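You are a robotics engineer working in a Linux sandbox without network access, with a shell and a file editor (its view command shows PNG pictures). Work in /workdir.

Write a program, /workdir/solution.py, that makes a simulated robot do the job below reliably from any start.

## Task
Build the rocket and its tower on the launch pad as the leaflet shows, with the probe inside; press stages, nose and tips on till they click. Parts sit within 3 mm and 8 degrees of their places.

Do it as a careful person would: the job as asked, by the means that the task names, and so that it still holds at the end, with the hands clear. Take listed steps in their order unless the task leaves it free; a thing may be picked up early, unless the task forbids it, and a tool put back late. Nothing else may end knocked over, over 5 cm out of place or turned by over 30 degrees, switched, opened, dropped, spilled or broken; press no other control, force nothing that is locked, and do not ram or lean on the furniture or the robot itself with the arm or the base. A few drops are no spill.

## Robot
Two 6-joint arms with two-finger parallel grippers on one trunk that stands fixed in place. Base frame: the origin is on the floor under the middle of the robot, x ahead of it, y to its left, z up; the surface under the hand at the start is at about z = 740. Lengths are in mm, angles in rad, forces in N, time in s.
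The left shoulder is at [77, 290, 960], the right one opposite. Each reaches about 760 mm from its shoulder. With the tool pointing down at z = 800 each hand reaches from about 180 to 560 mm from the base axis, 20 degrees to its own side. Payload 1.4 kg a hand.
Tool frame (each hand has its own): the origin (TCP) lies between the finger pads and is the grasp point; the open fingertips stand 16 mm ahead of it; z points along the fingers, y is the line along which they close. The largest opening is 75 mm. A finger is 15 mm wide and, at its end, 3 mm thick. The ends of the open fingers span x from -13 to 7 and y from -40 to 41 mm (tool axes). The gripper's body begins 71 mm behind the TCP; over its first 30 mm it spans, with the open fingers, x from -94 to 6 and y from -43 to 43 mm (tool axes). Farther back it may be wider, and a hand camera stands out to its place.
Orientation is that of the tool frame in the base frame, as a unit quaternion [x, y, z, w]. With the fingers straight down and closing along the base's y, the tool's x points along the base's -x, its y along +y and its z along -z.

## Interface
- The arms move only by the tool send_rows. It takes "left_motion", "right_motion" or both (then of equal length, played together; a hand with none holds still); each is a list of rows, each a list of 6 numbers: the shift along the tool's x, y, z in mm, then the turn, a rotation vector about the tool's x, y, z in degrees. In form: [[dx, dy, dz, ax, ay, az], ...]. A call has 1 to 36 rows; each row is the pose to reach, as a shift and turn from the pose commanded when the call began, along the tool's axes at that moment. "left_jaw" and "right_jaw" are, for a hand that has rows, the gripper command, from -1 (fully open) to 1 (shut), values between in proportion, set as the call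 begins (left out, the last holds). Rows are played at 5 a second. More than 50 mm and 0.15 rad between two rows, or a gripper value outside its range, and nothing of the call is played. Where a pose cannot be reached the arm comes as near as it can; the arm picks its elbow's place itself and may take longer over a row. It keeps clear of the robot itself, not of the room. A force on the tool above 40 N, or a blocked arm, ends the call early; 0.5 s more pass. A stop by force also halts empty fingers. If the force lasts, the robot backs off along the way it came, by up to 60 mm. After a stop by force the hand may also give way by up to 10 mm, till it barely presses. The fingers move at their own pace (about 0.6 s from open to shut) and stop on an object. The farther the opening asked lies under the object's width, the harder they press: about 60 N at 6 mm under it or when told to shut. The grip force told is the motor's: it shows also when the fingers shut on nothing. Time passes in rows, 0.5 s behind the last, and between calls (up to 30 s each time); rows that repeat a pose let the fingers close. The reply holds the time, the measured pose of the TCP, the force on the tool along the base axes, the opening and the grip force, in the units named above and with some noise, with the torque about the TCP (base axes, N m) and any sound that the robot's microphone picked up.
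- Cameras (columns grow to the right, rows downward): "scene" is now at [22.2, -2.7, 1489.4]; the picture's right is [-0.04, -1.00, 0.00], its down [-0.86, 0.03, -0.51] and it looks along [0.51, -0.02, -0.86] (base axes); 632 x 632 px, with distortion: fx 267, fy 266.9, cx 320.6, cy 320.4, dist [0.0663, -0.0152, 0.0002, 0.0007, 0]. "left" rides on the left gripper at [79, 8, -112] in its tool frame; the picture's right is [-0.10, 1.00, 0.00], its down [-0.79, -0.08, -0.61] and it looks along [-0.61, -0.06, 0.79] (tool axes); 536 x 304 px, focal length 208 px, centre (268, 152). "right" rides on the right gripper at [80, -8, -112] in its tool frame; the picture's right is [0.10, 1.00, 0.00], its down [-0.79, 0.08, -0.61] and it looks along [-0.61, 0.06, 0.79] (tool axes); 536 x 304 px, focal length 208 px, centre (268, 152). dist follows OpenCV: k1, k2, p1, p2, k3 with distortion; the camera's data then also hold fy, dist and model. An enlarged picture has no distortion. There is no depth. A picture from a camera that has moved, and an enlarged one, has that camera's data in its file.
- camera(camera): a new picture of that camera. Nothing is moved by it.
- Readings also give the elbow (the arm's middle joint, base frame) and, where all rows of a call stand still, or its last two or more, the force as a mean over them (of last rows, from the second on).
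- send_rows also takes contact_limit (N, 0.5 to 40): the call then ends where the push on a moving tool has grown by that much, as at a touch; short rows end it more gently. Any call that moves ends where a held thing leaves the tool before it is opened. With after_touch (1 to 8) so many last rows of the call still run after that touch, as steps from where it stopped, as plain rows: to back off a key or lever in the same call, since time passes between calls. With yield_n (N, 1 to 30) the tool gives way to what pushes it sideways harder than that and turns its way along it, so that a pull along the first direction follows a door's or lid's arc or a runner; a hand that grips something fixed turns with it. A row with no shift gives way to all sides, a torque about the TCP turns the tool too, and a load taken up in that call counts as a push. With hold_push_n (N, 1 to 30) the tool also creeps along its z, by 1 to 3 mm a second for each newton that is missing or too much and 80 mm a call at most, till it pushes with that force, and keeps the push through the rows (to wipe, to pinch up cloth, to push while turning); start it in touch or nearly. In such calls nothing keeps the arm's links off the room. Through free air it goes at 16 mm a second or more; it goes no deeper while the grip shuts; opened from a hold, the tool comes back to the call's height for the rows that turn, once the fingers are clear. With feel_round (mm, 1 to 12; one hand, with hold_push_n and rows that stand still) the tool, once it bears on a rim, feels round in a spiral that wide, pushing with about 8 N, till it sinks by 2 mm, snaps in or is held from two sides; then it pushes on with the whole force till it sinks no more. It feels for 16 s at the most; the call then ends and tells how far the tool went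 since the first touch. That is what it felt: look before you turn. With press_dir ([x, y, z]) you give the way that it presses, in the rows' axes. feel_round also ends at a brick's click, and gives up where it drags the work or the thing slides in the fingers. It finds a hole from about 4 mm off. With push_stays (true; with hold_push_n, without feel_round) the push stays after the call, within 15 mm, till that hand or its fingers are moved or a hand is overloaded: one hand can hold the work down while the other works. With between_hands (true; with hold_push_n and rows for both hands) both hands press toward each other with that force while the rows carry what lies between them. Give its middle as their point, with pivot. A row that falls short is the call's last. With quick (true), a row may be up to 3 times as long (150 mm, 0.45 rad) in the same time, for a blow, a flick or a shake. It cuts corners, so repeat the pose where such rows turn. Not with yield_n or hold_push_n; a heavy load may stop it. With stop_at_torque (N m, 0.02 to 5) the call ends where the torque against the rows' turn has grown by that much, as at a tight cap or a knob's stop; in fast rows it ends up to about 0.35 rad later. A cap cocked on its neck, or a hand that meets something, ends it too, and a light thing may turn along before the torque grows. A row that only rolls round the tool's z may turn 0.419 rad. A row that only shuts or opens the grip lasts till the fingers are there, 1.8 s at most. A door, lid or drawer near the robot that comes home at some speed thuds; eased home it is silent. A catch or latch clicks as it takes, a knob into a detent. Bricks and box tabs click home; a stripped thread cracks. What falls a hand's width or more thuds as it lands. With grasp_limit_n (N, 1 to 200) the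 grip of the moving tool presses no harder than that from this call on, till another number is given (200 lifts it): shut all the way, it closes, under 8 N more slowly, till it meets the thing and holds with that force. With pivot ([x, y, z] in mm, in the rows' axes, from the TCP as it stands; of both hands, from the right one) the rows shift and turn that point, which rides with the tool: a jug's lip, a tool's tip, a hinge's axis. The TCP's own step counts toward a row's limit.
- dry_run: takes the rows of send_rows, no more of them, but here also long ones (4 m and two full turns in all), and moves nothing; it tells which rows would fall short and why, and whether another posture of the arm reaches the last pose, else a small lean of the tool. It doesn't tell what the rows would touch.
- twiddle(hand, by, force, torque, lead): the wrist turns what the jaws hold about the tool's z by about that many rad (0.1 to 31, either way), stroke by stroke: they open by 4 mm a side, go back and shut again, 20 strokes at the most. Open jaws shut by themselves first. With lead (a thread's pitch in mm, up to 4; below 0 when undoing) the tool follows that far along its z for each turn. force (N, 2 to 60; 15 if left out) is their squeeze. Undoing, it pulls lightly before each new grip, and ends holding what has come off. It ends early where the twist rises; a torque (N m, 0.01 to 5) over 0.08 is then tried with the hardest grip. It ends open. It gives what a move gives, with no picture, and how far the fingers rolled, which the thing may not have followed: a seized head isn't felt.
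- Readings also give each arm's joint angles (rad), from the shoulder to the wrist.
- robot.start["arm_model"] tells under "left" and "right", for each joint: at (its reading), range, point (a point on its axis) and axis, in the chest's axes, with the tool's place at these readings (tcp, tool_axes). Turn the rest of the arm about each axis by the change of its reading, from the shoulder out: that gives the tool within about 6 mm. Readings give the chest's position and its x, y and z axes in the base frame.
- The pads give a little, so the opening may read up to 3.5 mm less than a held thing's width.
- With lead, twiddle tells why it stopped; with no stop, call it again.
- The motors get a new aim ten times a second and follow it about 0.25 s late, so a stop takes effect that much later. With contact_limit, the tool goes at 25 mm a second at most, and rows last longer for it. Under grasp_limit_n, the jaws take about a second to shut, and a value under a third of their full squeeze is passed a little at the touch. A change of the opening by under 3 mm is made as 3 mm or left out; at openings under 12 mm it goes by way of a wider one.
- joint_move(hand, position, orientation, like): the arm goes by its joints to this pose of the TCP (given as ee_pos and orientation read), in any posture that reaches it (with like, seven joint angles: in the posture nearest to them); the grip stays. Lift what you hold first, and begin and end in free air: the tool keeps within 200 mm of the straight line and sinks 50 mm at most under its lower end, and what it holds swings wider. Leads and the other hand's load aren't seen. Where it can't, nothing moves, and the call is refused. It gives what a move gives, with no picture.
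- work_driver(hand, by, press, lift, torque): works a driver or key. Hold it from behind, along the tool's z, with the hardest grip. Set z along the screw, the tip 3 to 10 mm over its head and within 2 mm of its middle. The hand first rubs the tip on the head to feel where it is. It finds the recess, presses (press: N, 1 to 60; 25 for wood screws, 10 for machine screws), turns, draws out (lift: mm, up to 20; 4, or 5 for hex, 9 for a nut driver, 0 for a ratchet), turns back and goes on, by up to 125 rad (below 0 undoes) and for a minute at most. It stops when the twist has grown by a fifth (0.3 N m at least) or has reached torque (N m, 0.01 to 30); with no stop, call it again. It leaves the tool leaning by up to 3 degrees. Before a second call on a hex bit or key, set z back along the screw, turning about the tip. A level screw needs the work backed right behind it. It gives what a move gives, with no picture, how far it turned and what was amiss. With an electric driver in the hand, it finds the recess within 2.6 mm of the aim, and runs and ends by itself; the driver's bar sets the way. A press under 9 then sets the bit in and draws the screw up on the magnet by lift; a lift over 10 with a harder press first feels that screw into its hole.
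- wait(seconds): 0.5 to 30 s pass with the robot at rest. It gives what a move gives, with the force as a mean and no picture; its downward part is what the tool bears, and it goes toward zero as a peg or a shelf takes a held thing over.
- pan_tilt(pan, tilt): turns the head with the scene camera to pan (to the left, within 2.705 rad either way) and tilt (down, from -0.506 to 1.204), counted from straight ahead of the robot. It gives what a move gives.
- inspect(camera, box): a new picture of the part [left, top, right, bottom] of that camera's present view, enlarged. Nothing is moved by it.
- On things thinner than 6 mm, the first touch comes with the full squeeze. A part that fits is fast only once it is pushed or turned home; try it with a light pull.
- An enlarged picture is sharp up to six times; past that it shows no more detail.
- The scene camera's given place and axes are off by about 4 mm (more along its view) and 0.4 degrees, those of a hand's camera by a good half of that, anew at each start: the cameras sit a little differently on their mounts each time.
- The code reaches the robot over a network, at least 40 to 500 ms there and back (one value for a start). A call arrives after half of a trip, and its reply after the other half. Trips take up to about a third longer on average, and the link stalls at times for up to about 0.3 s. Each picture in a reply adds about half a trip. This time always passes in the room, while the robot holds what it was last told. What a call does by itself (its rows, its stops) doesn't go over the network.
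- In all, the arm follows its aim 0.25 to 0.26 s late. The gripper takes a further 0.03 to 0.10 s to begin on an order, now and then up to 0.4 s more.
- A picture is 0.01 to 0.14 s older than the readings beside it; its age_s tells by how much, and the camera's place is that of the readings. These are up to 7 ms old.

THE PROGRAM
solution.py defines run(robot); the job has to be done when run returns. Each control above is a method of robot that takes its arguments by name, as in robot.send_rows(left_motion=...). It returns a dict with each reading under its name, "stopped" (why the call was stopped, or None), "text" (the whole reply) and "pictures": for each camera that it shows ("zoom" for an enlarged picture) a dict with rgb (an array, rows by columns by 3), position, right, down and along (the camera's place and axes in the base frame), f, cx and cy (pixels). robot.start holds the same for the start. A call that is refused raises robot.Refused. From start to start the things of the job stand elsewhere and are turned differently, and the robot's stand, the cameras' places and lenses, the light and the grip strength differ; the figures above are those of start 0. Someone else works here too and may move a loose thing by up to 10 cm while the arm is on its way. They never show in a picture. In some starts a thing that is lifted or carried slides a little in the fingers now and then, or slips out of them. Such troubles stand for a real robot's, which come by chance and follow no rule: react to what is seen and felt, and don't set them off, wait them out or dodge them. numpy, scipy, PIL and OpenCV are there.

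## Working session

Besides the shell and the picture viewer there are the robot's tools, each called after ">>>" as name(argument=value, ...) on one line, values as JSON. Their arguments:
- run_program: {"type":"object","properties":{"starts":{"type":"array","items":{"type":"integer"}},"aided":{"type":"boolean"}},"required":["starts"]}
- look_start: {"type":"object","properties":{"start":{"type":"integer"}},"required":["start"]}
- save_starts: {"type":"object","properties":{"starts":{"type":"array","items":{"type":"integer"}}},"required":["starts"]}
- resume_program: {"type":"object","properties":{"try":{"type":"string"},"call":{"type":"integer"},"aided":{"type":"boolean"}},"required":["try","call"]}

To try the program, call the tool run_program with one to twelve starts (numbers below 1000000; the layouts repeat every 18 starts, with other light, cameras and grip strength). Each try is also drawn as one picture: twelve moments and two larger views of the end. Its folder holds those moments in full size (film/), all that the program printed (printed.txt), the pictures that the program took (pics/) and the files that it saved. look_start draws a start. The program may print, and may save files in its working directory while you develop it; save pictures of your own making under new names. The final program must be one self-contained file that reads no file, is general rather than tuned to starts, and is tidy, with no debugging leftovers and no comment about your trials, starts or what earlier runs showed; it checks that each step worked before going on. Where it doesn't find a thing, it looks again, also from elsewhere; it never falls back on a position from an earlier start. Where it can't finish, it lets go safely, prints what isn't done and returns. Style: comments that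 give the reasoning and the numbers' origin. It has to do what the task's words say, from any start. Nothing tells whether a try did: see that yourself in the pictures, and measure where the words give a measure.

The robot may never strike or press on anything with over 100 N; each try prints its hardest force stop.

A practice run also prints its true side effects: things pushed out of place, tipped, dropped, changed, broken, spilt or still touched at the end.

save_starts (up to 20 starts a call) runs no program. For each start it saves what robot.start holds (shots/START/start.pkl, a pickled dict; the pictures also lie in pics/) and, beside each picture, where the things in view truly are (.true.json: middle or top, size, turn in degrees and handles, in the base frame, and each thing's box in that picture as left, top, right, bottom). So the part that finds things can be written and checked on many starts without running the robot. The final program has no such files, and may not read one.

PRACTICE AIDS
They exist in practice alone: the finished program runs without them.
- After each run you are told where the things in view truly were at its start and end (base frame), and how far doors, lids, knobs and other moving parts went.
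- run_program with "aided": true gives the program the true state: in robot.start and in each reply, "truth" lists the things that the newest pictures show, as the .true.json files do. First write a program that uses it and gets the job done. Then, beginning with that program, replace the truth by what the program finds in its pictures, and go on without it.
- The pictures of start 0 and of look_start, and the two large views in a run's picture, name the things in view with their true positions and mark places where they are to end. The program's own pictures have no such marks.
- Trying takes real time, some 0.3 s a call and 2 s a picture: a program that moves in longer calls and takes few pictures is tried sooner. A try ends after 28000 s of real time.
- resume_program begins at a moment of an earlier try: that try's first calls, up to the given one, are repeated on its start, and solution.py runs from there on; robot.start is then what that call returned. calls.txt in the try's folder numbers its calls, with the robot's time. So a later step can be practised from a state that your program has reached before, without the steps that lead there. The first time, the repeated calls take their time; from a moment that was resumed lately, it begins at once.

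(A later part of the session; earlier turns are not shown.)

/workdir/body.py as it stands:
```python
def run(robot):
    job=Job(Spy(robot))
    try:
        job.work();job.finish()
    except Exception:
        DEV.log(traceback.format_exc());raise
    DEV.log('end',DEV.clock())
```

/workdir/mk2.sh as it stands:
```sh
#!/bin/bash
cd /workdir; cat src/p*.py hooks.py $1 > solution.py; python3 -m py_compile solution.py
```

```bash
cd /workdir; cat src/p6_arm.py
```

```text
# ---------------------------------------------------------------------------
# An arm: where its tool truly is, and how to bring it somewhere against the joints' friction
# ---------------------------------------------------------------------------

STIFFNESS = np.array([80, 80, 80, 20, 10, 10.0])            # N m/rad: torque told over the joint's lag
FRICTION = np.array([0.55, 0.5, 1.0, 0.75, 0.72, 0.68]) * DEG   # lead that keeps an unloaded joint moving
FRICTION_PER_LOAD = np.array([0, 0.09, 0, 0.4, 0, 0]) * DEG     # more of it for each N m
STEP_SCATTER = np.array([0.12, 0.25, 0.3, 0.18, 0.1, 0.11]) * DEG   # a joint sticks and slips by this much
GIVE = np.array([0, 0.04, 0.03, 0.45, 0.5, 0]) * DEG        # the link behind a motor sags so much a N m
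PLAY = np.array([0.16, 0.04, 0.01, 0.02, 0.06, 0.06]) * DEG     # and trails it by so much when driven
DRIFT = np.array([0.1, 0.06, 0.06, 0.12, 0.1, 0.1]) * DEG   # what these leave unexplained
JOINT_SETS = np.array(list(itertools.product((0.0, 1.0), repeat=6)))


def friction(q):
    return FRICTION + FRICTION_PER_LOAD * np.abs(gravity_torques(q))


def shortfall(q):
    """As the elbow nears straight, the hand truly stays behind its reading, toward the shoulder. This gives
    the way (..., 3) and the share of that, which falls to a third with each 11 degrees of bend."""
    places = joint_frames(q)[..., :3, 3]
    bend = np.abs(q[..., 2:3] + np.arctan2(LINKS[2, 0], LINKS[2, 2]))
    return unit(places[..., 1, :] - places[..., 3, :]) * np.exp(-bend / (11 * DEG))


class Setback(Exception):
    """Something is not as expected: the table has to be looked at again before the next try."""


class Mishap(Setback):
    """A setback that says nothing against the way that was chosen."""


class Arm:
    """In the filter it has its shortfall, and four errors a joint: zero, give, play and a drift that fades with travel."""

    def __init__(self, robot, belief, name):
        self.robot, self.belief, self.name = robot, belief, name
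        self.side = 1 if name == 'left' else -1
        self.base = shift(60, 300 * self.side, 960)
        self.shoulder = Frame(belief, None, self.base, spread((0.3, 0.7, 0.1), 3.5))
        self.errors = np.array([np.zeros(6), GIVE, PLAY, np.zeros(6)])
        self.short = 8.0
        self.slot = belief.enrol(self, 25)
        belief.reset(self.slot, np.diag(np.r_[10, np.array([1.2, 1.2, 1.2, 2.5, 2.5, 2.5]) * DEG, 0.6 * GIVE,
                                              0.5 * PLAY, DRIFT] ** 2))
        self.stickiness = np.ones((2, 6))       # a factor on the friction, learnt for each way of turning
        self.in_step, self.calls = True, 0      # is `aim` the commanded pose? for how many calls has it been?
        self.q = self.aim = None
        self.held = self.width = None           # the body in the hand, and the opening that goes with it
        self.sound = self.slipped = False       # is the hold fit to seat it? has it given way?
        self.clicks = 0
        self.take_readings(robot.start)
        self.view = Picture(robot.start['pictures'][name])
        self.mount = inverse(self.base @ forward(self.q)) @ self.view.given
        self.mount_samples = 1
        self.camera = Frame(belief, self, self.mount, spread(0.3, 2.0))
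        self.park = np.array([1.2 * self.side, -0.15, 0.15, -0.25, 0, 0])

    # -- where it is --

    def parked(self):
        return np.abs(self.q - self.park).max() < 0.1

    def correct(self, step):
        self.short += step[0]
        self.errors += step[1:].reshape(4, 6)

    def error_terms(self, q, lead):
        return np.array([np.ones(6), gravity_torques(q), -np.clip(lead / (0.25 * DEG), -1, 1), np.ones(6)])

    def true_joints(self):
        return self.q + (self.errors * self.error_terms(self.q, self.aim - self.q)).sum(0)

    def root(self):
        return self.shoulder.world() @ shift(*self.short * shortfall(self.q))

    def world(self):
        return self.root() @ forward(self.true_joints())

    def world_screws(self):
        return adjoint(self.root()) @ screws(self.true_joints())

    def jacobian(self):
        J = self.shoulder.jacobian()
        J[:, self.slot] = np.c_[np.r_[0, 0, 0, shortfall(self.q)],
                                np.tile(self.world_screws(), 4) * self.error_terms(self.q, self.aim - self.q).ravel()]
        return J

    def joints_for(self, T):
        """The readings at which the tool truly has the poses T; NaN where it cannot."""
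        T = inverse(self.shoulder.world()) @ T
        T[..., :3, 3] -= max(self.short, 0) * shortfall(backward(T))
        q = backward(T)
        if q.ndim == 1 and np.isfinite(q).all():
            return q - (self.errors * self.error_terms(q, 0 * q)).sum(0)
        return q - self.errors[0]

    def set_joints(self, q, read_pose):
        """The pose that is read is finer than the joints' three decimals, and refines them."""
        T = self.base @ forward(q)
        J = adjoint(inverse(T) @ self.base) @ screws(q) / spread(0.05, 0.1)[:, None]
        miss = twist_of(inverse(T) @ read_pose) / spread(0.05, 0.1)
        q = q + np.linalg.solve(J.T @ J + np.eye(6) / (0.05 * DEG) ** 2, J.T @ miss)
        if self.q is None:
            self.aim = q
        else:
            # The first joint crosses its play within half a degree; the rest changes with the posture.
            moved = np.abs(q - self.q)
            keep = np.exp(-moved.max() / (25 * DEG) - moved / (np.array([1, 6, 6, 3, 3, 3]) * DEG))
            drift = slice(self.slot.stop - 6, self.slot.stop)
            self.errors[3] *= keep
            self.belief.P[drift] *= keep[:, None]
            self.belief.P[:, drift] *= keep
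            self.belief.P[drift, drift] += np.diag((1 - keep ** 2) * DRIFT ** 2)
            short = self.slot.start
            self.belief.P[short, short] += (1 - keep[2]) * max(6 ** 2 - self.belief.P[short, short], 0)
        self.q = q

    def take_readings(self, reply):
        a = reply[self.name + '_joint angles']
        q = np.array([-self.side * a[0], a[1], a[3] - np.pi / 2, a[4] - np.pi / 2,
                      self.side * (a[5] - np.pi / 2), self.side * a[6]])
        self.set_joints(q, pose(Rotation.from_quat(reply[self.name + '_orientation']).as_matrix(),
                                reply[self.name + '_ee_pos']))
        self.opening = reply[self.name + '_gripper_width']
        self.listen(reply)

    def listen(self, reply):
        self.clicks += any(line.startswith('heard') and ('snap' in line or 'click' in line)
                           for line in reply['text'].splitlines())
        DEV.reply(self, reply)  # dev

    def loosen(self, angle):
        """Under a push the links give by more than is reckoned with."""
        drift = slice(self.slot.stop - 6, self.slot.stop)
        self.belief.P[drift, drift] += angle ** 2 * np.eye(6)

    def picture(self, box=None):
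        """A picture from the hand. Its pose is the freshest reading of the arm."""
        reply = self.robot.inspect(camera=self.name, box=box) if box else self.robot.camera(camera=self.name)
        picture = Picture(reply['pictures']['zoom' if box else self.name])
        self.listen(reply)
        self.mount_samples += 1
        seen = inverse(self.base @ forward(self.q) @ self.mount) @ picture.given
        self.mount = self.mount @ small_pose(twist_of(seen) / self.mount_samples)
        self.set_joints(self.q, picture.given @ inverse(self.mount))
        return picture

    def own_shapes(self, tool):
        """What the hand's camera sees of the robot."""
        return [(shape, tool @ shift(0, side * self.opening / 2, 0))
                for shape, side in zip(FINGER_SHAPES, (1, -1))] + [(PALM_SHAPE, tool), (CROSSBAR_SHAPE, np.eye(4))]

    # -- moving it --

    def send(self, aims, **options):
        """Plays joint aims as rows, with more rows put in where a step is too long for one. False if it was stopped."""
        path, last = [], self.aim
        for aim in np.clip(aims, Q_MIN - [0, 0, 0.06, 0, 0, 0], Q_MAX):
            step = twist_of(inverse(forward(last)) @ forward(aim))
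            n = int(max(np.linalg.norm(step[:3]) / 0.135, np.linalg.norm(step[3:]) / 45) / (3 if 'quick' in options else 1)) + 1
            path += [last + (aim - last) * (k + 1) / n for k in range(n)]
            last = aim
        for k in range(0, len(path), 36):
            rows = [twist_of(T) for T in inverse(forward(self.aim)) @ forward(path[k:k + 36])]
            DEV.extra = (self.name, self.q, self.aim, np.array(path[k:k + 36]))  # dev
            reply = self.robot.send_rows(**{self.name + '_motion': [[*map(float, r[3:]), *map(float, r[:3] / DEG)]
                                                                    for r in rows]}, **options)
            self.aim, self.calls = path[k:k + 36][-1], self.calls + 1
            self.take_readings(reply)
            if reply['stopped'] or 'out of reach' in reply['text']:
                self.aim, self.in_step = self.q, False
                self.resync()
                if self.held and 'left the tool' in str(reply['stopped']):
                    self.slipped = True
                    raise Mishap(f'the {self.held.kind.name} has slipped out')
                return False
        return True

    def resync(self):
        """Sets the commanded pose anew, by joint_move: after a stop it is not known, and rows, which are
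        all relative, let it stray by a millimetre in some hundred calls. An elbow that has come
        too near to straight is bent again by drawing the hand in."""
        q = self.q
        if q[2] < Q_MIN[2]:
            q = backward(shift(*-3 * unit(joint_frames(q)[3, :3, 3])) @ forward(q))
        T = self.base @ forward(q)
        like = [-self.side * q[0], q[1], 0, q[2] + np.pi / 2, q[3] + np.pi / 2, self.side * q[4] + np.pi / 2, self.side * q[5]]
        try:
            reply = self.robot.joint_move(hand=self.name, position=T[:3, 3].tolist(), like=[*map(float, like)],
                                          orientation=Rotation.from_matrix(T[:3, :3]).as_quat().tolist())
        except self.robot.Refused as refusal:  # dev
            DEV.log('    !! refused', refusal)  # dev
            return  # dev
        except self.robot.Refused:
            return
        self.aim, self.in_step, self.calls = q, True, 0
        self.take_readings(reply)

    def lead(self, q, way):
        """How far the aim has to run ahead of joints that turn this way (+1, -1 or 0)."""
        return way * friction(q) * np.where(way > 0, *self.stickiness)

    def follow(self, waypoints, step, free=True, again=True, **options):
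        """Goes through joint waypoints at `step` mm a row (one number, or one a waypoint), speeding up and
        slowing down gently. Where the way is `free`, how short it falls corrects the leads."""
        points = np.vstack([self.q, np.clip(waypoints, Q_MIN, Q_MAX)])
        dense = np.vstack([np.linspace(a, b, 8, endpoint=False) for a, b in itertools.pairwise(points)] + [points[-1]])
        tools = forward(dense)
        strides = np.maximum(np.linalg.norm(np.diff(tools[:, :3, 3], axis=0), axis=1),
                             np.linalg.norm(np.diff(tools[:, :3, :3], axis=0), axis=(1, 2)) * 220) + 1e-9
        along = np.cumsum(strides) - strides / 2
        limits = np.repeat(np.broadcast_to(step, len(waypoints)), 8) ** 2.0
        limits[[0, -1]] = np.minimum(limits[[0, -1]], [0.4 * limits[0], 16])
        # From row to row the pace changes by 7 mm at most.
        pace = np.sqrt((limits + 14 * np.abs(along - along[:, None])).min(1))
        rows = np.r_[0, np.cumsum(strides / pace)]
        times = np.linspace(0, rows[-1], int(rows[-1]) + 2)[1:]
        path = np.array([np.interp(times, rows, joint) for joint in dense.T]).T
        aims, way, reached = [], np.zeros(6), self.q
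        for q, ahead in zip(path, np.vstack([path[1:], path[-1:]])):
            starts = np.abs(ahead - reached) > 0.06 * DEG
            way = np.where(starts, np.sign(ahead - reached), way)
            reached = np.where(starts, q, reached)
            aims.append(q + self.lead(q, way))
        start, goal = self.q, points[-1]
        # At rest the joints are left unloaded, but for the first one: it stays on one side of its play.
        rest = np.zeros(6)
        rest[0] = 0.25 * DEG * (way[0] or np.sign(self.aim[0] - self.q[0]))
        if not self.send(aims + [aims[-1], goal + rest], **options):
            raise Setback(f'the {self.name} arm was stopped on its way')
        astray = np.linalg.norm(twist_of(inverse(forward(goal)) @ forward(self.q)) / spread(6, 30)) > 1
        if astray and again and self.in_step:
            return self.follow([goal], 8.0, free=False, again=False)     # a stretched arm lags, or swings too far
        if astray or not self.in_step:
            self.in_step = False
            self.resync()
            raise Setback(f'the {self.name} arm did not get where it was sent')
        if free:
            self.learn(way * (np.abs(goal - start) > 0.06 * DEG), start, goal)

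    def learn(self, way, start, goal):
        """A joint that fell short needs more lead; one that did not even start, at least 0.2 degrees more."""
        short = np.clip((goal - self.q) * way, -0.5 * DEG, 0.6 * DEG)
        stuck = np.abs(self.q - start) < np.minimum(0.3 * np.abs(goal - start), 0.15 * DEG)
        more = 0.4 * np.where(stuck, np.maximum(short, 0.5 * DEG), short) / friction(goal)
        self.stickiness = np.clip(self.stickiness + more * [way > 0, way < 0], 0.4, 2.5)

    def joints_above(self, T, height):
        """The joints for the highest pose, up to `height` mm over T, that the arm reaches."""
        for h in np.arange(height, -3, -3):
            q = self.joints_for(shift(0, 0, h) @ T)
            if np.isfinite(q).all() and (q > Q_MIN).all() and (q < Q_MAX).all():
                return q
        raise Setback(f'the {self.name} arm does not reach')

    def line_to(self, T, step=15.0, free=True):
        """Moves the tool straight to a pose, or as far toward it as the arm reaches."""
        start = self.world()
        twist = twist_of(inverse(start) @ T)
        n = int(np.linalg.norm(twist[3:]) / 8) + 1
        path = np.array([self.joints_for(start @ small_pose(twist * (k + 1) / n)) for k in range(n)])
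        path = path[((path > Q_MIN - 0.03) & (path < Q_MAX + 0.03)).all(1)]
        if len(path):
            self.follow(path, step, free)

    def miss(self, T, point):
        """The turn and the shift of a point of the tool (base axes) that would bring it to T,
        and what each joint does toward them."""
        now = self.world()
        place = apply(now, point)
        turn = Rotation.from_matrix(T[:3, :3] @ now[:3, :3].T).as_rotvec()
        return np.r_[turn, apply(T, point) - place], adjoint(shift(*-place)) @ self.world_screws()

    def nudge(self, miss, J, weigh):
        """One small correction; True if none is needed. `weigh` takes a miss to multiples of what
        is allowed. Each joint that moves adds its scatter, so the best set of joints is sought."""
        miss, J = weigh @ miss, weigh @ J
        if miss @ miss < 1:
            return True
        lever = (J * J).sum(0)
        sets = J * JOINT_SETS[:, None]
        steps = np.linalg.solve(sets.transpose(0, 2, 1) @ sets + np.diag(1e-4 * lever + 0.05 / DEG ** 2),
                                (miss @ sets)[..., None])[..., 0]
        cost = ((miss - steps @ J.T) ** 2).sum(1) + 0.5 * JOINT_SETS @ (lever * STEP_SCATTER ** 2)
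        step = steps[1 + cost[1:].argmin()]
        self.follow([self.q + np.where(step == 0, 0, np.sign(step) * np.maximum(np.abs(step), 0.1 * DEG))], 15.0)
        return False

    def jaw(self, opening):
        """The option of send_rows that sets an opening (mm; 0 squeezes)."""
        return {self.name + '_jaw': float(np.clip(1 - 2 * opening / FULL_OPENING, -1, 1))}

    def grip(self, opening):
        self.send([self.aim], **self.jaw(opening))

    def push(self, q, force, point, jab=False):
        """Aims so far beyond the joints q that their springs put a pure force (N, base axes) on a point of
        the tool. It comes and goes in small steps, since the joints do not all follow equally fast."""
        J = adjoint(shift(*-apply(self.world(), point))) @ self.world_screws()
        aim = q + J[3:].T @ force / 1000 * (1 / STIFFNESS + GIVE)
        if jab:
            return self.send([aim] * 3, quick=True)
        rows = int(np.linalg.norm(J[3:] @ (aim - self.aim)) / 7) + 2
        return self.send([*np.linspace(self.aim, aim, rows + 1)[1:], aim])
```

```bash
cd /workdir; cat hooks.py lib.py v.sh resume.sh m.py ed.py; cat tmp/t68.py
```

```text
import pickle,time,os,traceback
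from PIL import Image
class Dev:
    n=0;t0=time.time();f=None;save=True;plans=0;last=None
    def log(s,*a):
        if s.f is None: s.f=open('log.txt','w');np.set_printoptions(precision=2,suppress=True,linewidth=190)
        print(*[round(float(x),2) if isinstance(x,(float,np.floating)) else x for x in a],file=s.f,flush=True)
    def clock(s): return round(time.time()-s.t0)
    def reply(s,arm,r):
        if arm.name+'_contact_force' in r: s.last=r
        for l in r['text'].split('\n'):
            if l.startswith(('heard','stopped')): s.log('    !!',l)
    def checkpoint(s,job):
        os.makedirs('ck',exist_ok=True);G=globals();names={id(v):k for k,v in G.items() if isinstance(v,(type,Kind))}
        class P(pickle.Pickler):
            def persistent_id(p,o):
                if o is job.robot: return 'ROBOT'
                if isinstance(o,Picture): o.blurred={};o.rgb=o.rgb[:1,:1]
                return names.get(id(o)) if isinstance(o,Kind) or (isinstance(o,type) and o.__module__==Kind.__module__) else None
        with open('ck/%d.pkl'%s.calls,'wb') as f: P(f).dump(job)
    def restore(s,path,robot):
        G=globals()
        class U(pickle.Unpickler):
            def persistent_load(u,k): return robot if k=='ROBOT' else G[k]
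        if robot is not None: robot.n=s.calls=int(os.path.basename(path)[:-4])
        return U(open(path,'rb')).load()
    def force(s,arm): return s.last[arm.name+'_contact_force']
    def plan(s,plan,tiles):
        s.plans+=1
        if s.plans==1: pickle.dump([dict(rgb=t.rgb.astype('u1'),f=t.f,cx=t.centre[0]+.5,cy=t.centre[1]+.5,position=t.given[:3,3],right=t.given[:3,0],down=t.given[:3,1],along=t.given[:3,2]) for t in tiles],open('tiles.pkl','wb'))
    def observed(s,job,pic,camera,bodies):
        s.n+=1
        s.log('      pic',s.n,' '.join('%s:%d/%.2f/%.1f'%(b.kind.name[:4]+b.kind.name[-1],*b.last) for b in bodies if getattr(b,'last',(0,))[0]))
        truth=getattr(job.robot,'truth',None)
        if truth:
            for b in bodies[-1:]:
                if getattr(b,'last',(0,))[0] and len(bodies)<25:
                    c=apply(b.world(),b.kind.shape.centre)
                    t=min(truth,key=lambda t:np.linalg.norm(c-t['centre']))
                    if np.linalg.norm(c-t['centre'])<15: s.log('      pic err',b.kind.name,c-t['centre'],'tilt',np.degrees(np.arccos(min(b.world()[2,2],1))),t['tilt'])
        if not s.save: return
        arm=camera.parent
        if arm and not np.abs(pic.turn-np.eye(4)).any():
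            pickle.dump(dict(n=s.n,pic=s.pics,cam=camera.world()@pic.turn,tool=arm.world(),opening=arm.opening,bodies=[(b.kind.name,b.world(),b.built,b is arm.held,getattr(b,'last',None) if b in bodies else None) for b in job.bodies()]),s.sf);s.sf.flush()
        th=job.things(camera.parent);E=Edges(pic,camera.world()@pic.turn,th,range(len(th)))
        im=pic.rgb.clip(0,255).astype('u1').copy()
        if len(E.pixel):
            off,st=E.match(2.5)
            for p,o,t in zip(E.pixel,off,st): cv2.circle(im,tuple(np.round(p*4).astype(int).tolist()),2,(0,255,0) if t>.2 and abs(o)<1.3 else (255,0,255),-1,cv2.LINE_AA,2)
        cv2.putText(im,str(s.n),(4,16),0,.5,(0,255,255))
        os.makedirs('ov',exist_ok=True);Image.fromarray(im).save('ov/%03d.jpg'%s.n,quality=88)
DEV=Dev()
class Spy:
    """Wraps the robot; keeps a trace of all calls and logs unusual reply lines."""
    STD=('clock','left_','right_','chest','head pan','left joints allow','right joints allow','heard','stopped','stops so far')
    def __init__(s,robot):
        s._r=robot;s.start=robot.start;s.Refused=robot.Refused;s.n=0;s.f=open('trace.pkl','wb');DEV.sf=open('scenes2.pkl','wb');DEV.pics=-1;s.truth=None
    def __getattr__(s,name):
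        fn=getattr(s._r,name)
        def call(**k):
            r=fn(**k);s.n+=1
            if 'truth' in r: s.truth=r['truth']
            odd=[l for l in r['text'].split('\n') if l.strip() and not l.startswith(s.STD)]
            if name in('camera','inspect'): DEV.pics+=1
            else:
                for l in odd: DEV.log('    ##',s.n,name,l[:260])
            pickle.dump((s.n,name,k,{a:b for a,b in r.items() if a!='pictures'},DEV.extra),s.f);s.f.flush();DEV.extra=None
            DEV.calls=s.n
            return r
        return call
DEV.extra=None;DEV.calls=0
import glob,pickle,time,os,sys
for _f in sorted(glob.glob('/workdir/src/p*.py'))+['/workdir/hooks.py']: exec(compile(open(_f).read(),_f,'exec'))
np.set_printoptions(precision=2,suppress=True,linewidth=170)
DEV.f=sys.stdout;DEV.save=False
import json
def saved_picture(run,n):
    f=glob.glob(f'/workdir/runs/{run}/pics/{n:03d}_*.png')[0]
    d=json.load(open(f[:-3]+'json'));d['rgb']=np.array(Image.open(f).convert('RGB'));return Picture(d)
def saved_plan(run,job,first):
    """the survey whose tiles begin at or after call `first`"""
    tiles=[];n=first
    zooms=sorted(int(os.path.basename(f)[:3]) for f in glob.glob(f'/workdir/runs/{run}/pics/*_zoom.png'))
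    for n in zooms:
        if n>=first and all(n+k in zooms for k in range(10)):
            while n in zooms: tiles.append(saved_picture(run,n));n+=1
            return table_plan(tiles,job.head.world())
#!/bin/bash
# compact view of a log: v.sh run [from-pattern] [lines]
sed -n "/${2:-.}/,\$p" runs/$1/log.txt | grep -v "found\|  pic \|travel\|stops so far" | awk '/hover/{h++;next} /slide|press/{n++;last=$0;next} {if(h)printf "      (%d hovers)\n",h; if(n)printf "      (%d) %s\n",n,last; h=0;n=0;print}' | sed 's/  */ /g' | cut -c1-${W:-130} | grep -v "lifted True\|gripped" | head -${3:-60}
#!/bin/bash
# resume.sh RUN CALL : builds a solution.py that goes on from that checkpoint
cat > tmp/body_resume.py <<F
def run(robot):
    job=DEV.restore('/workdir/runs/$1/ck/$2.pkl',Spy(robot))
    try:
        job.complete();job.finish()
    except Exception:
        DEV.log(traceback.format_exc());raise
    DEV.log('end',DEV.clock())
F
./mk2.sh tmp/body_resume.py
import sys,cv2,numpy as np
run=sys.argv[1];ims=[cv2.imread(f'runs/{run}/ov/{int(n):03d}.jpg') for n in sys.argv[2:]]
W=max(i.shape[1] for i in ims);H=max(i.shape[0] for i in ims)
ims=[cv2.copyMakeBorder(i,0,H-i.shape[0],0,W-i.shape[1],0) for i in ims]
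if len(ims)%2: ims.append(0*ims[0])
out=np.vstack([np.hstack(ims[k:k+2]) for k in range(0,len(ims),2)])
s=min(1,1300/out.shape[1]);cv2.imwrite('tmp/m.png',cv2.resize(out,None,fx=s,fy=s,interpolation=cv2.INTER_AREA))
def sub(path, old, new, count=1):
    s=open(path).read()
    assert s.count(old)>=1, (path, old)
    open(path,'w').write(s.replace(old,new,count))
def between(path, start, end, new):
    s=open(path).read()
    a=s.index(start);b=s.index(end,a) if end else len(s)
    open(path,'w').write(s[:a]+new+s[b:])
import sys;sys.path.insert(0,'/workdir')
from lib import *
from tr import trace
from multiprocessing import Pool
np.set_printoptions(precision=1,suppress=True,linewidth=200)
def one(run):
    import io;DEV.f=io.StringIO()
    run='039_start'+run
    cks=sorted(int(f[:-4]) for f in os.listdir(f'runs/{run}/ck'))
    job=DEV.restore(f'runs/{run}/ck/{cks[-1]}.pkl',None)
    zooms=sorted(int(os.path.basename(f)[:3]) for f in glob.glob(f'/workdir/runs/{run}/pics/*_zoom.png'))
    firsts=[n for n in zooms if n-1 not in zooms and all(n+k in zooms for k in range(10))]
    plan=saved_plan(run,job,firsts[-1])
    truth={}
    for n,nm,k,r,e in trace(run):
        if k.get('camera')=='scene':
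            for t in r.get('truth',[]):
                if 'fin' in t['name'] and t['tilt']>10: truth[tuple(t['centre'])]=t['tilt']
    fins=[b for b in job.stock if b.kind is FIN and b.parent is None]
    for b in fins: b.lost=True
    t=time.time();job.relocate(plan,job.head,fins);out=f'{run} {time.time()-t:.0f}s truth {truth}'
    for b in fins:
        if not b.lost:
            T=b.world();out+=f'\n    {apply(T,(23,0,19.5))} tilt {np.degrees(np.arccos(T[2,2])):.0f} slope {np.degrees(np.arcsin(T[2,0])):.0f} {np.round(b.last,2)} graspable {job.graspable(b,job.room(b))}'
    return out
with Pool(2) as p:
    for o in p.map(one,sys.argv[1:]): print(o)
```

```bash
cd /workdir; cp -r src bak/src_k; ./mk2.sh body.py
```

```text
(no output)
```

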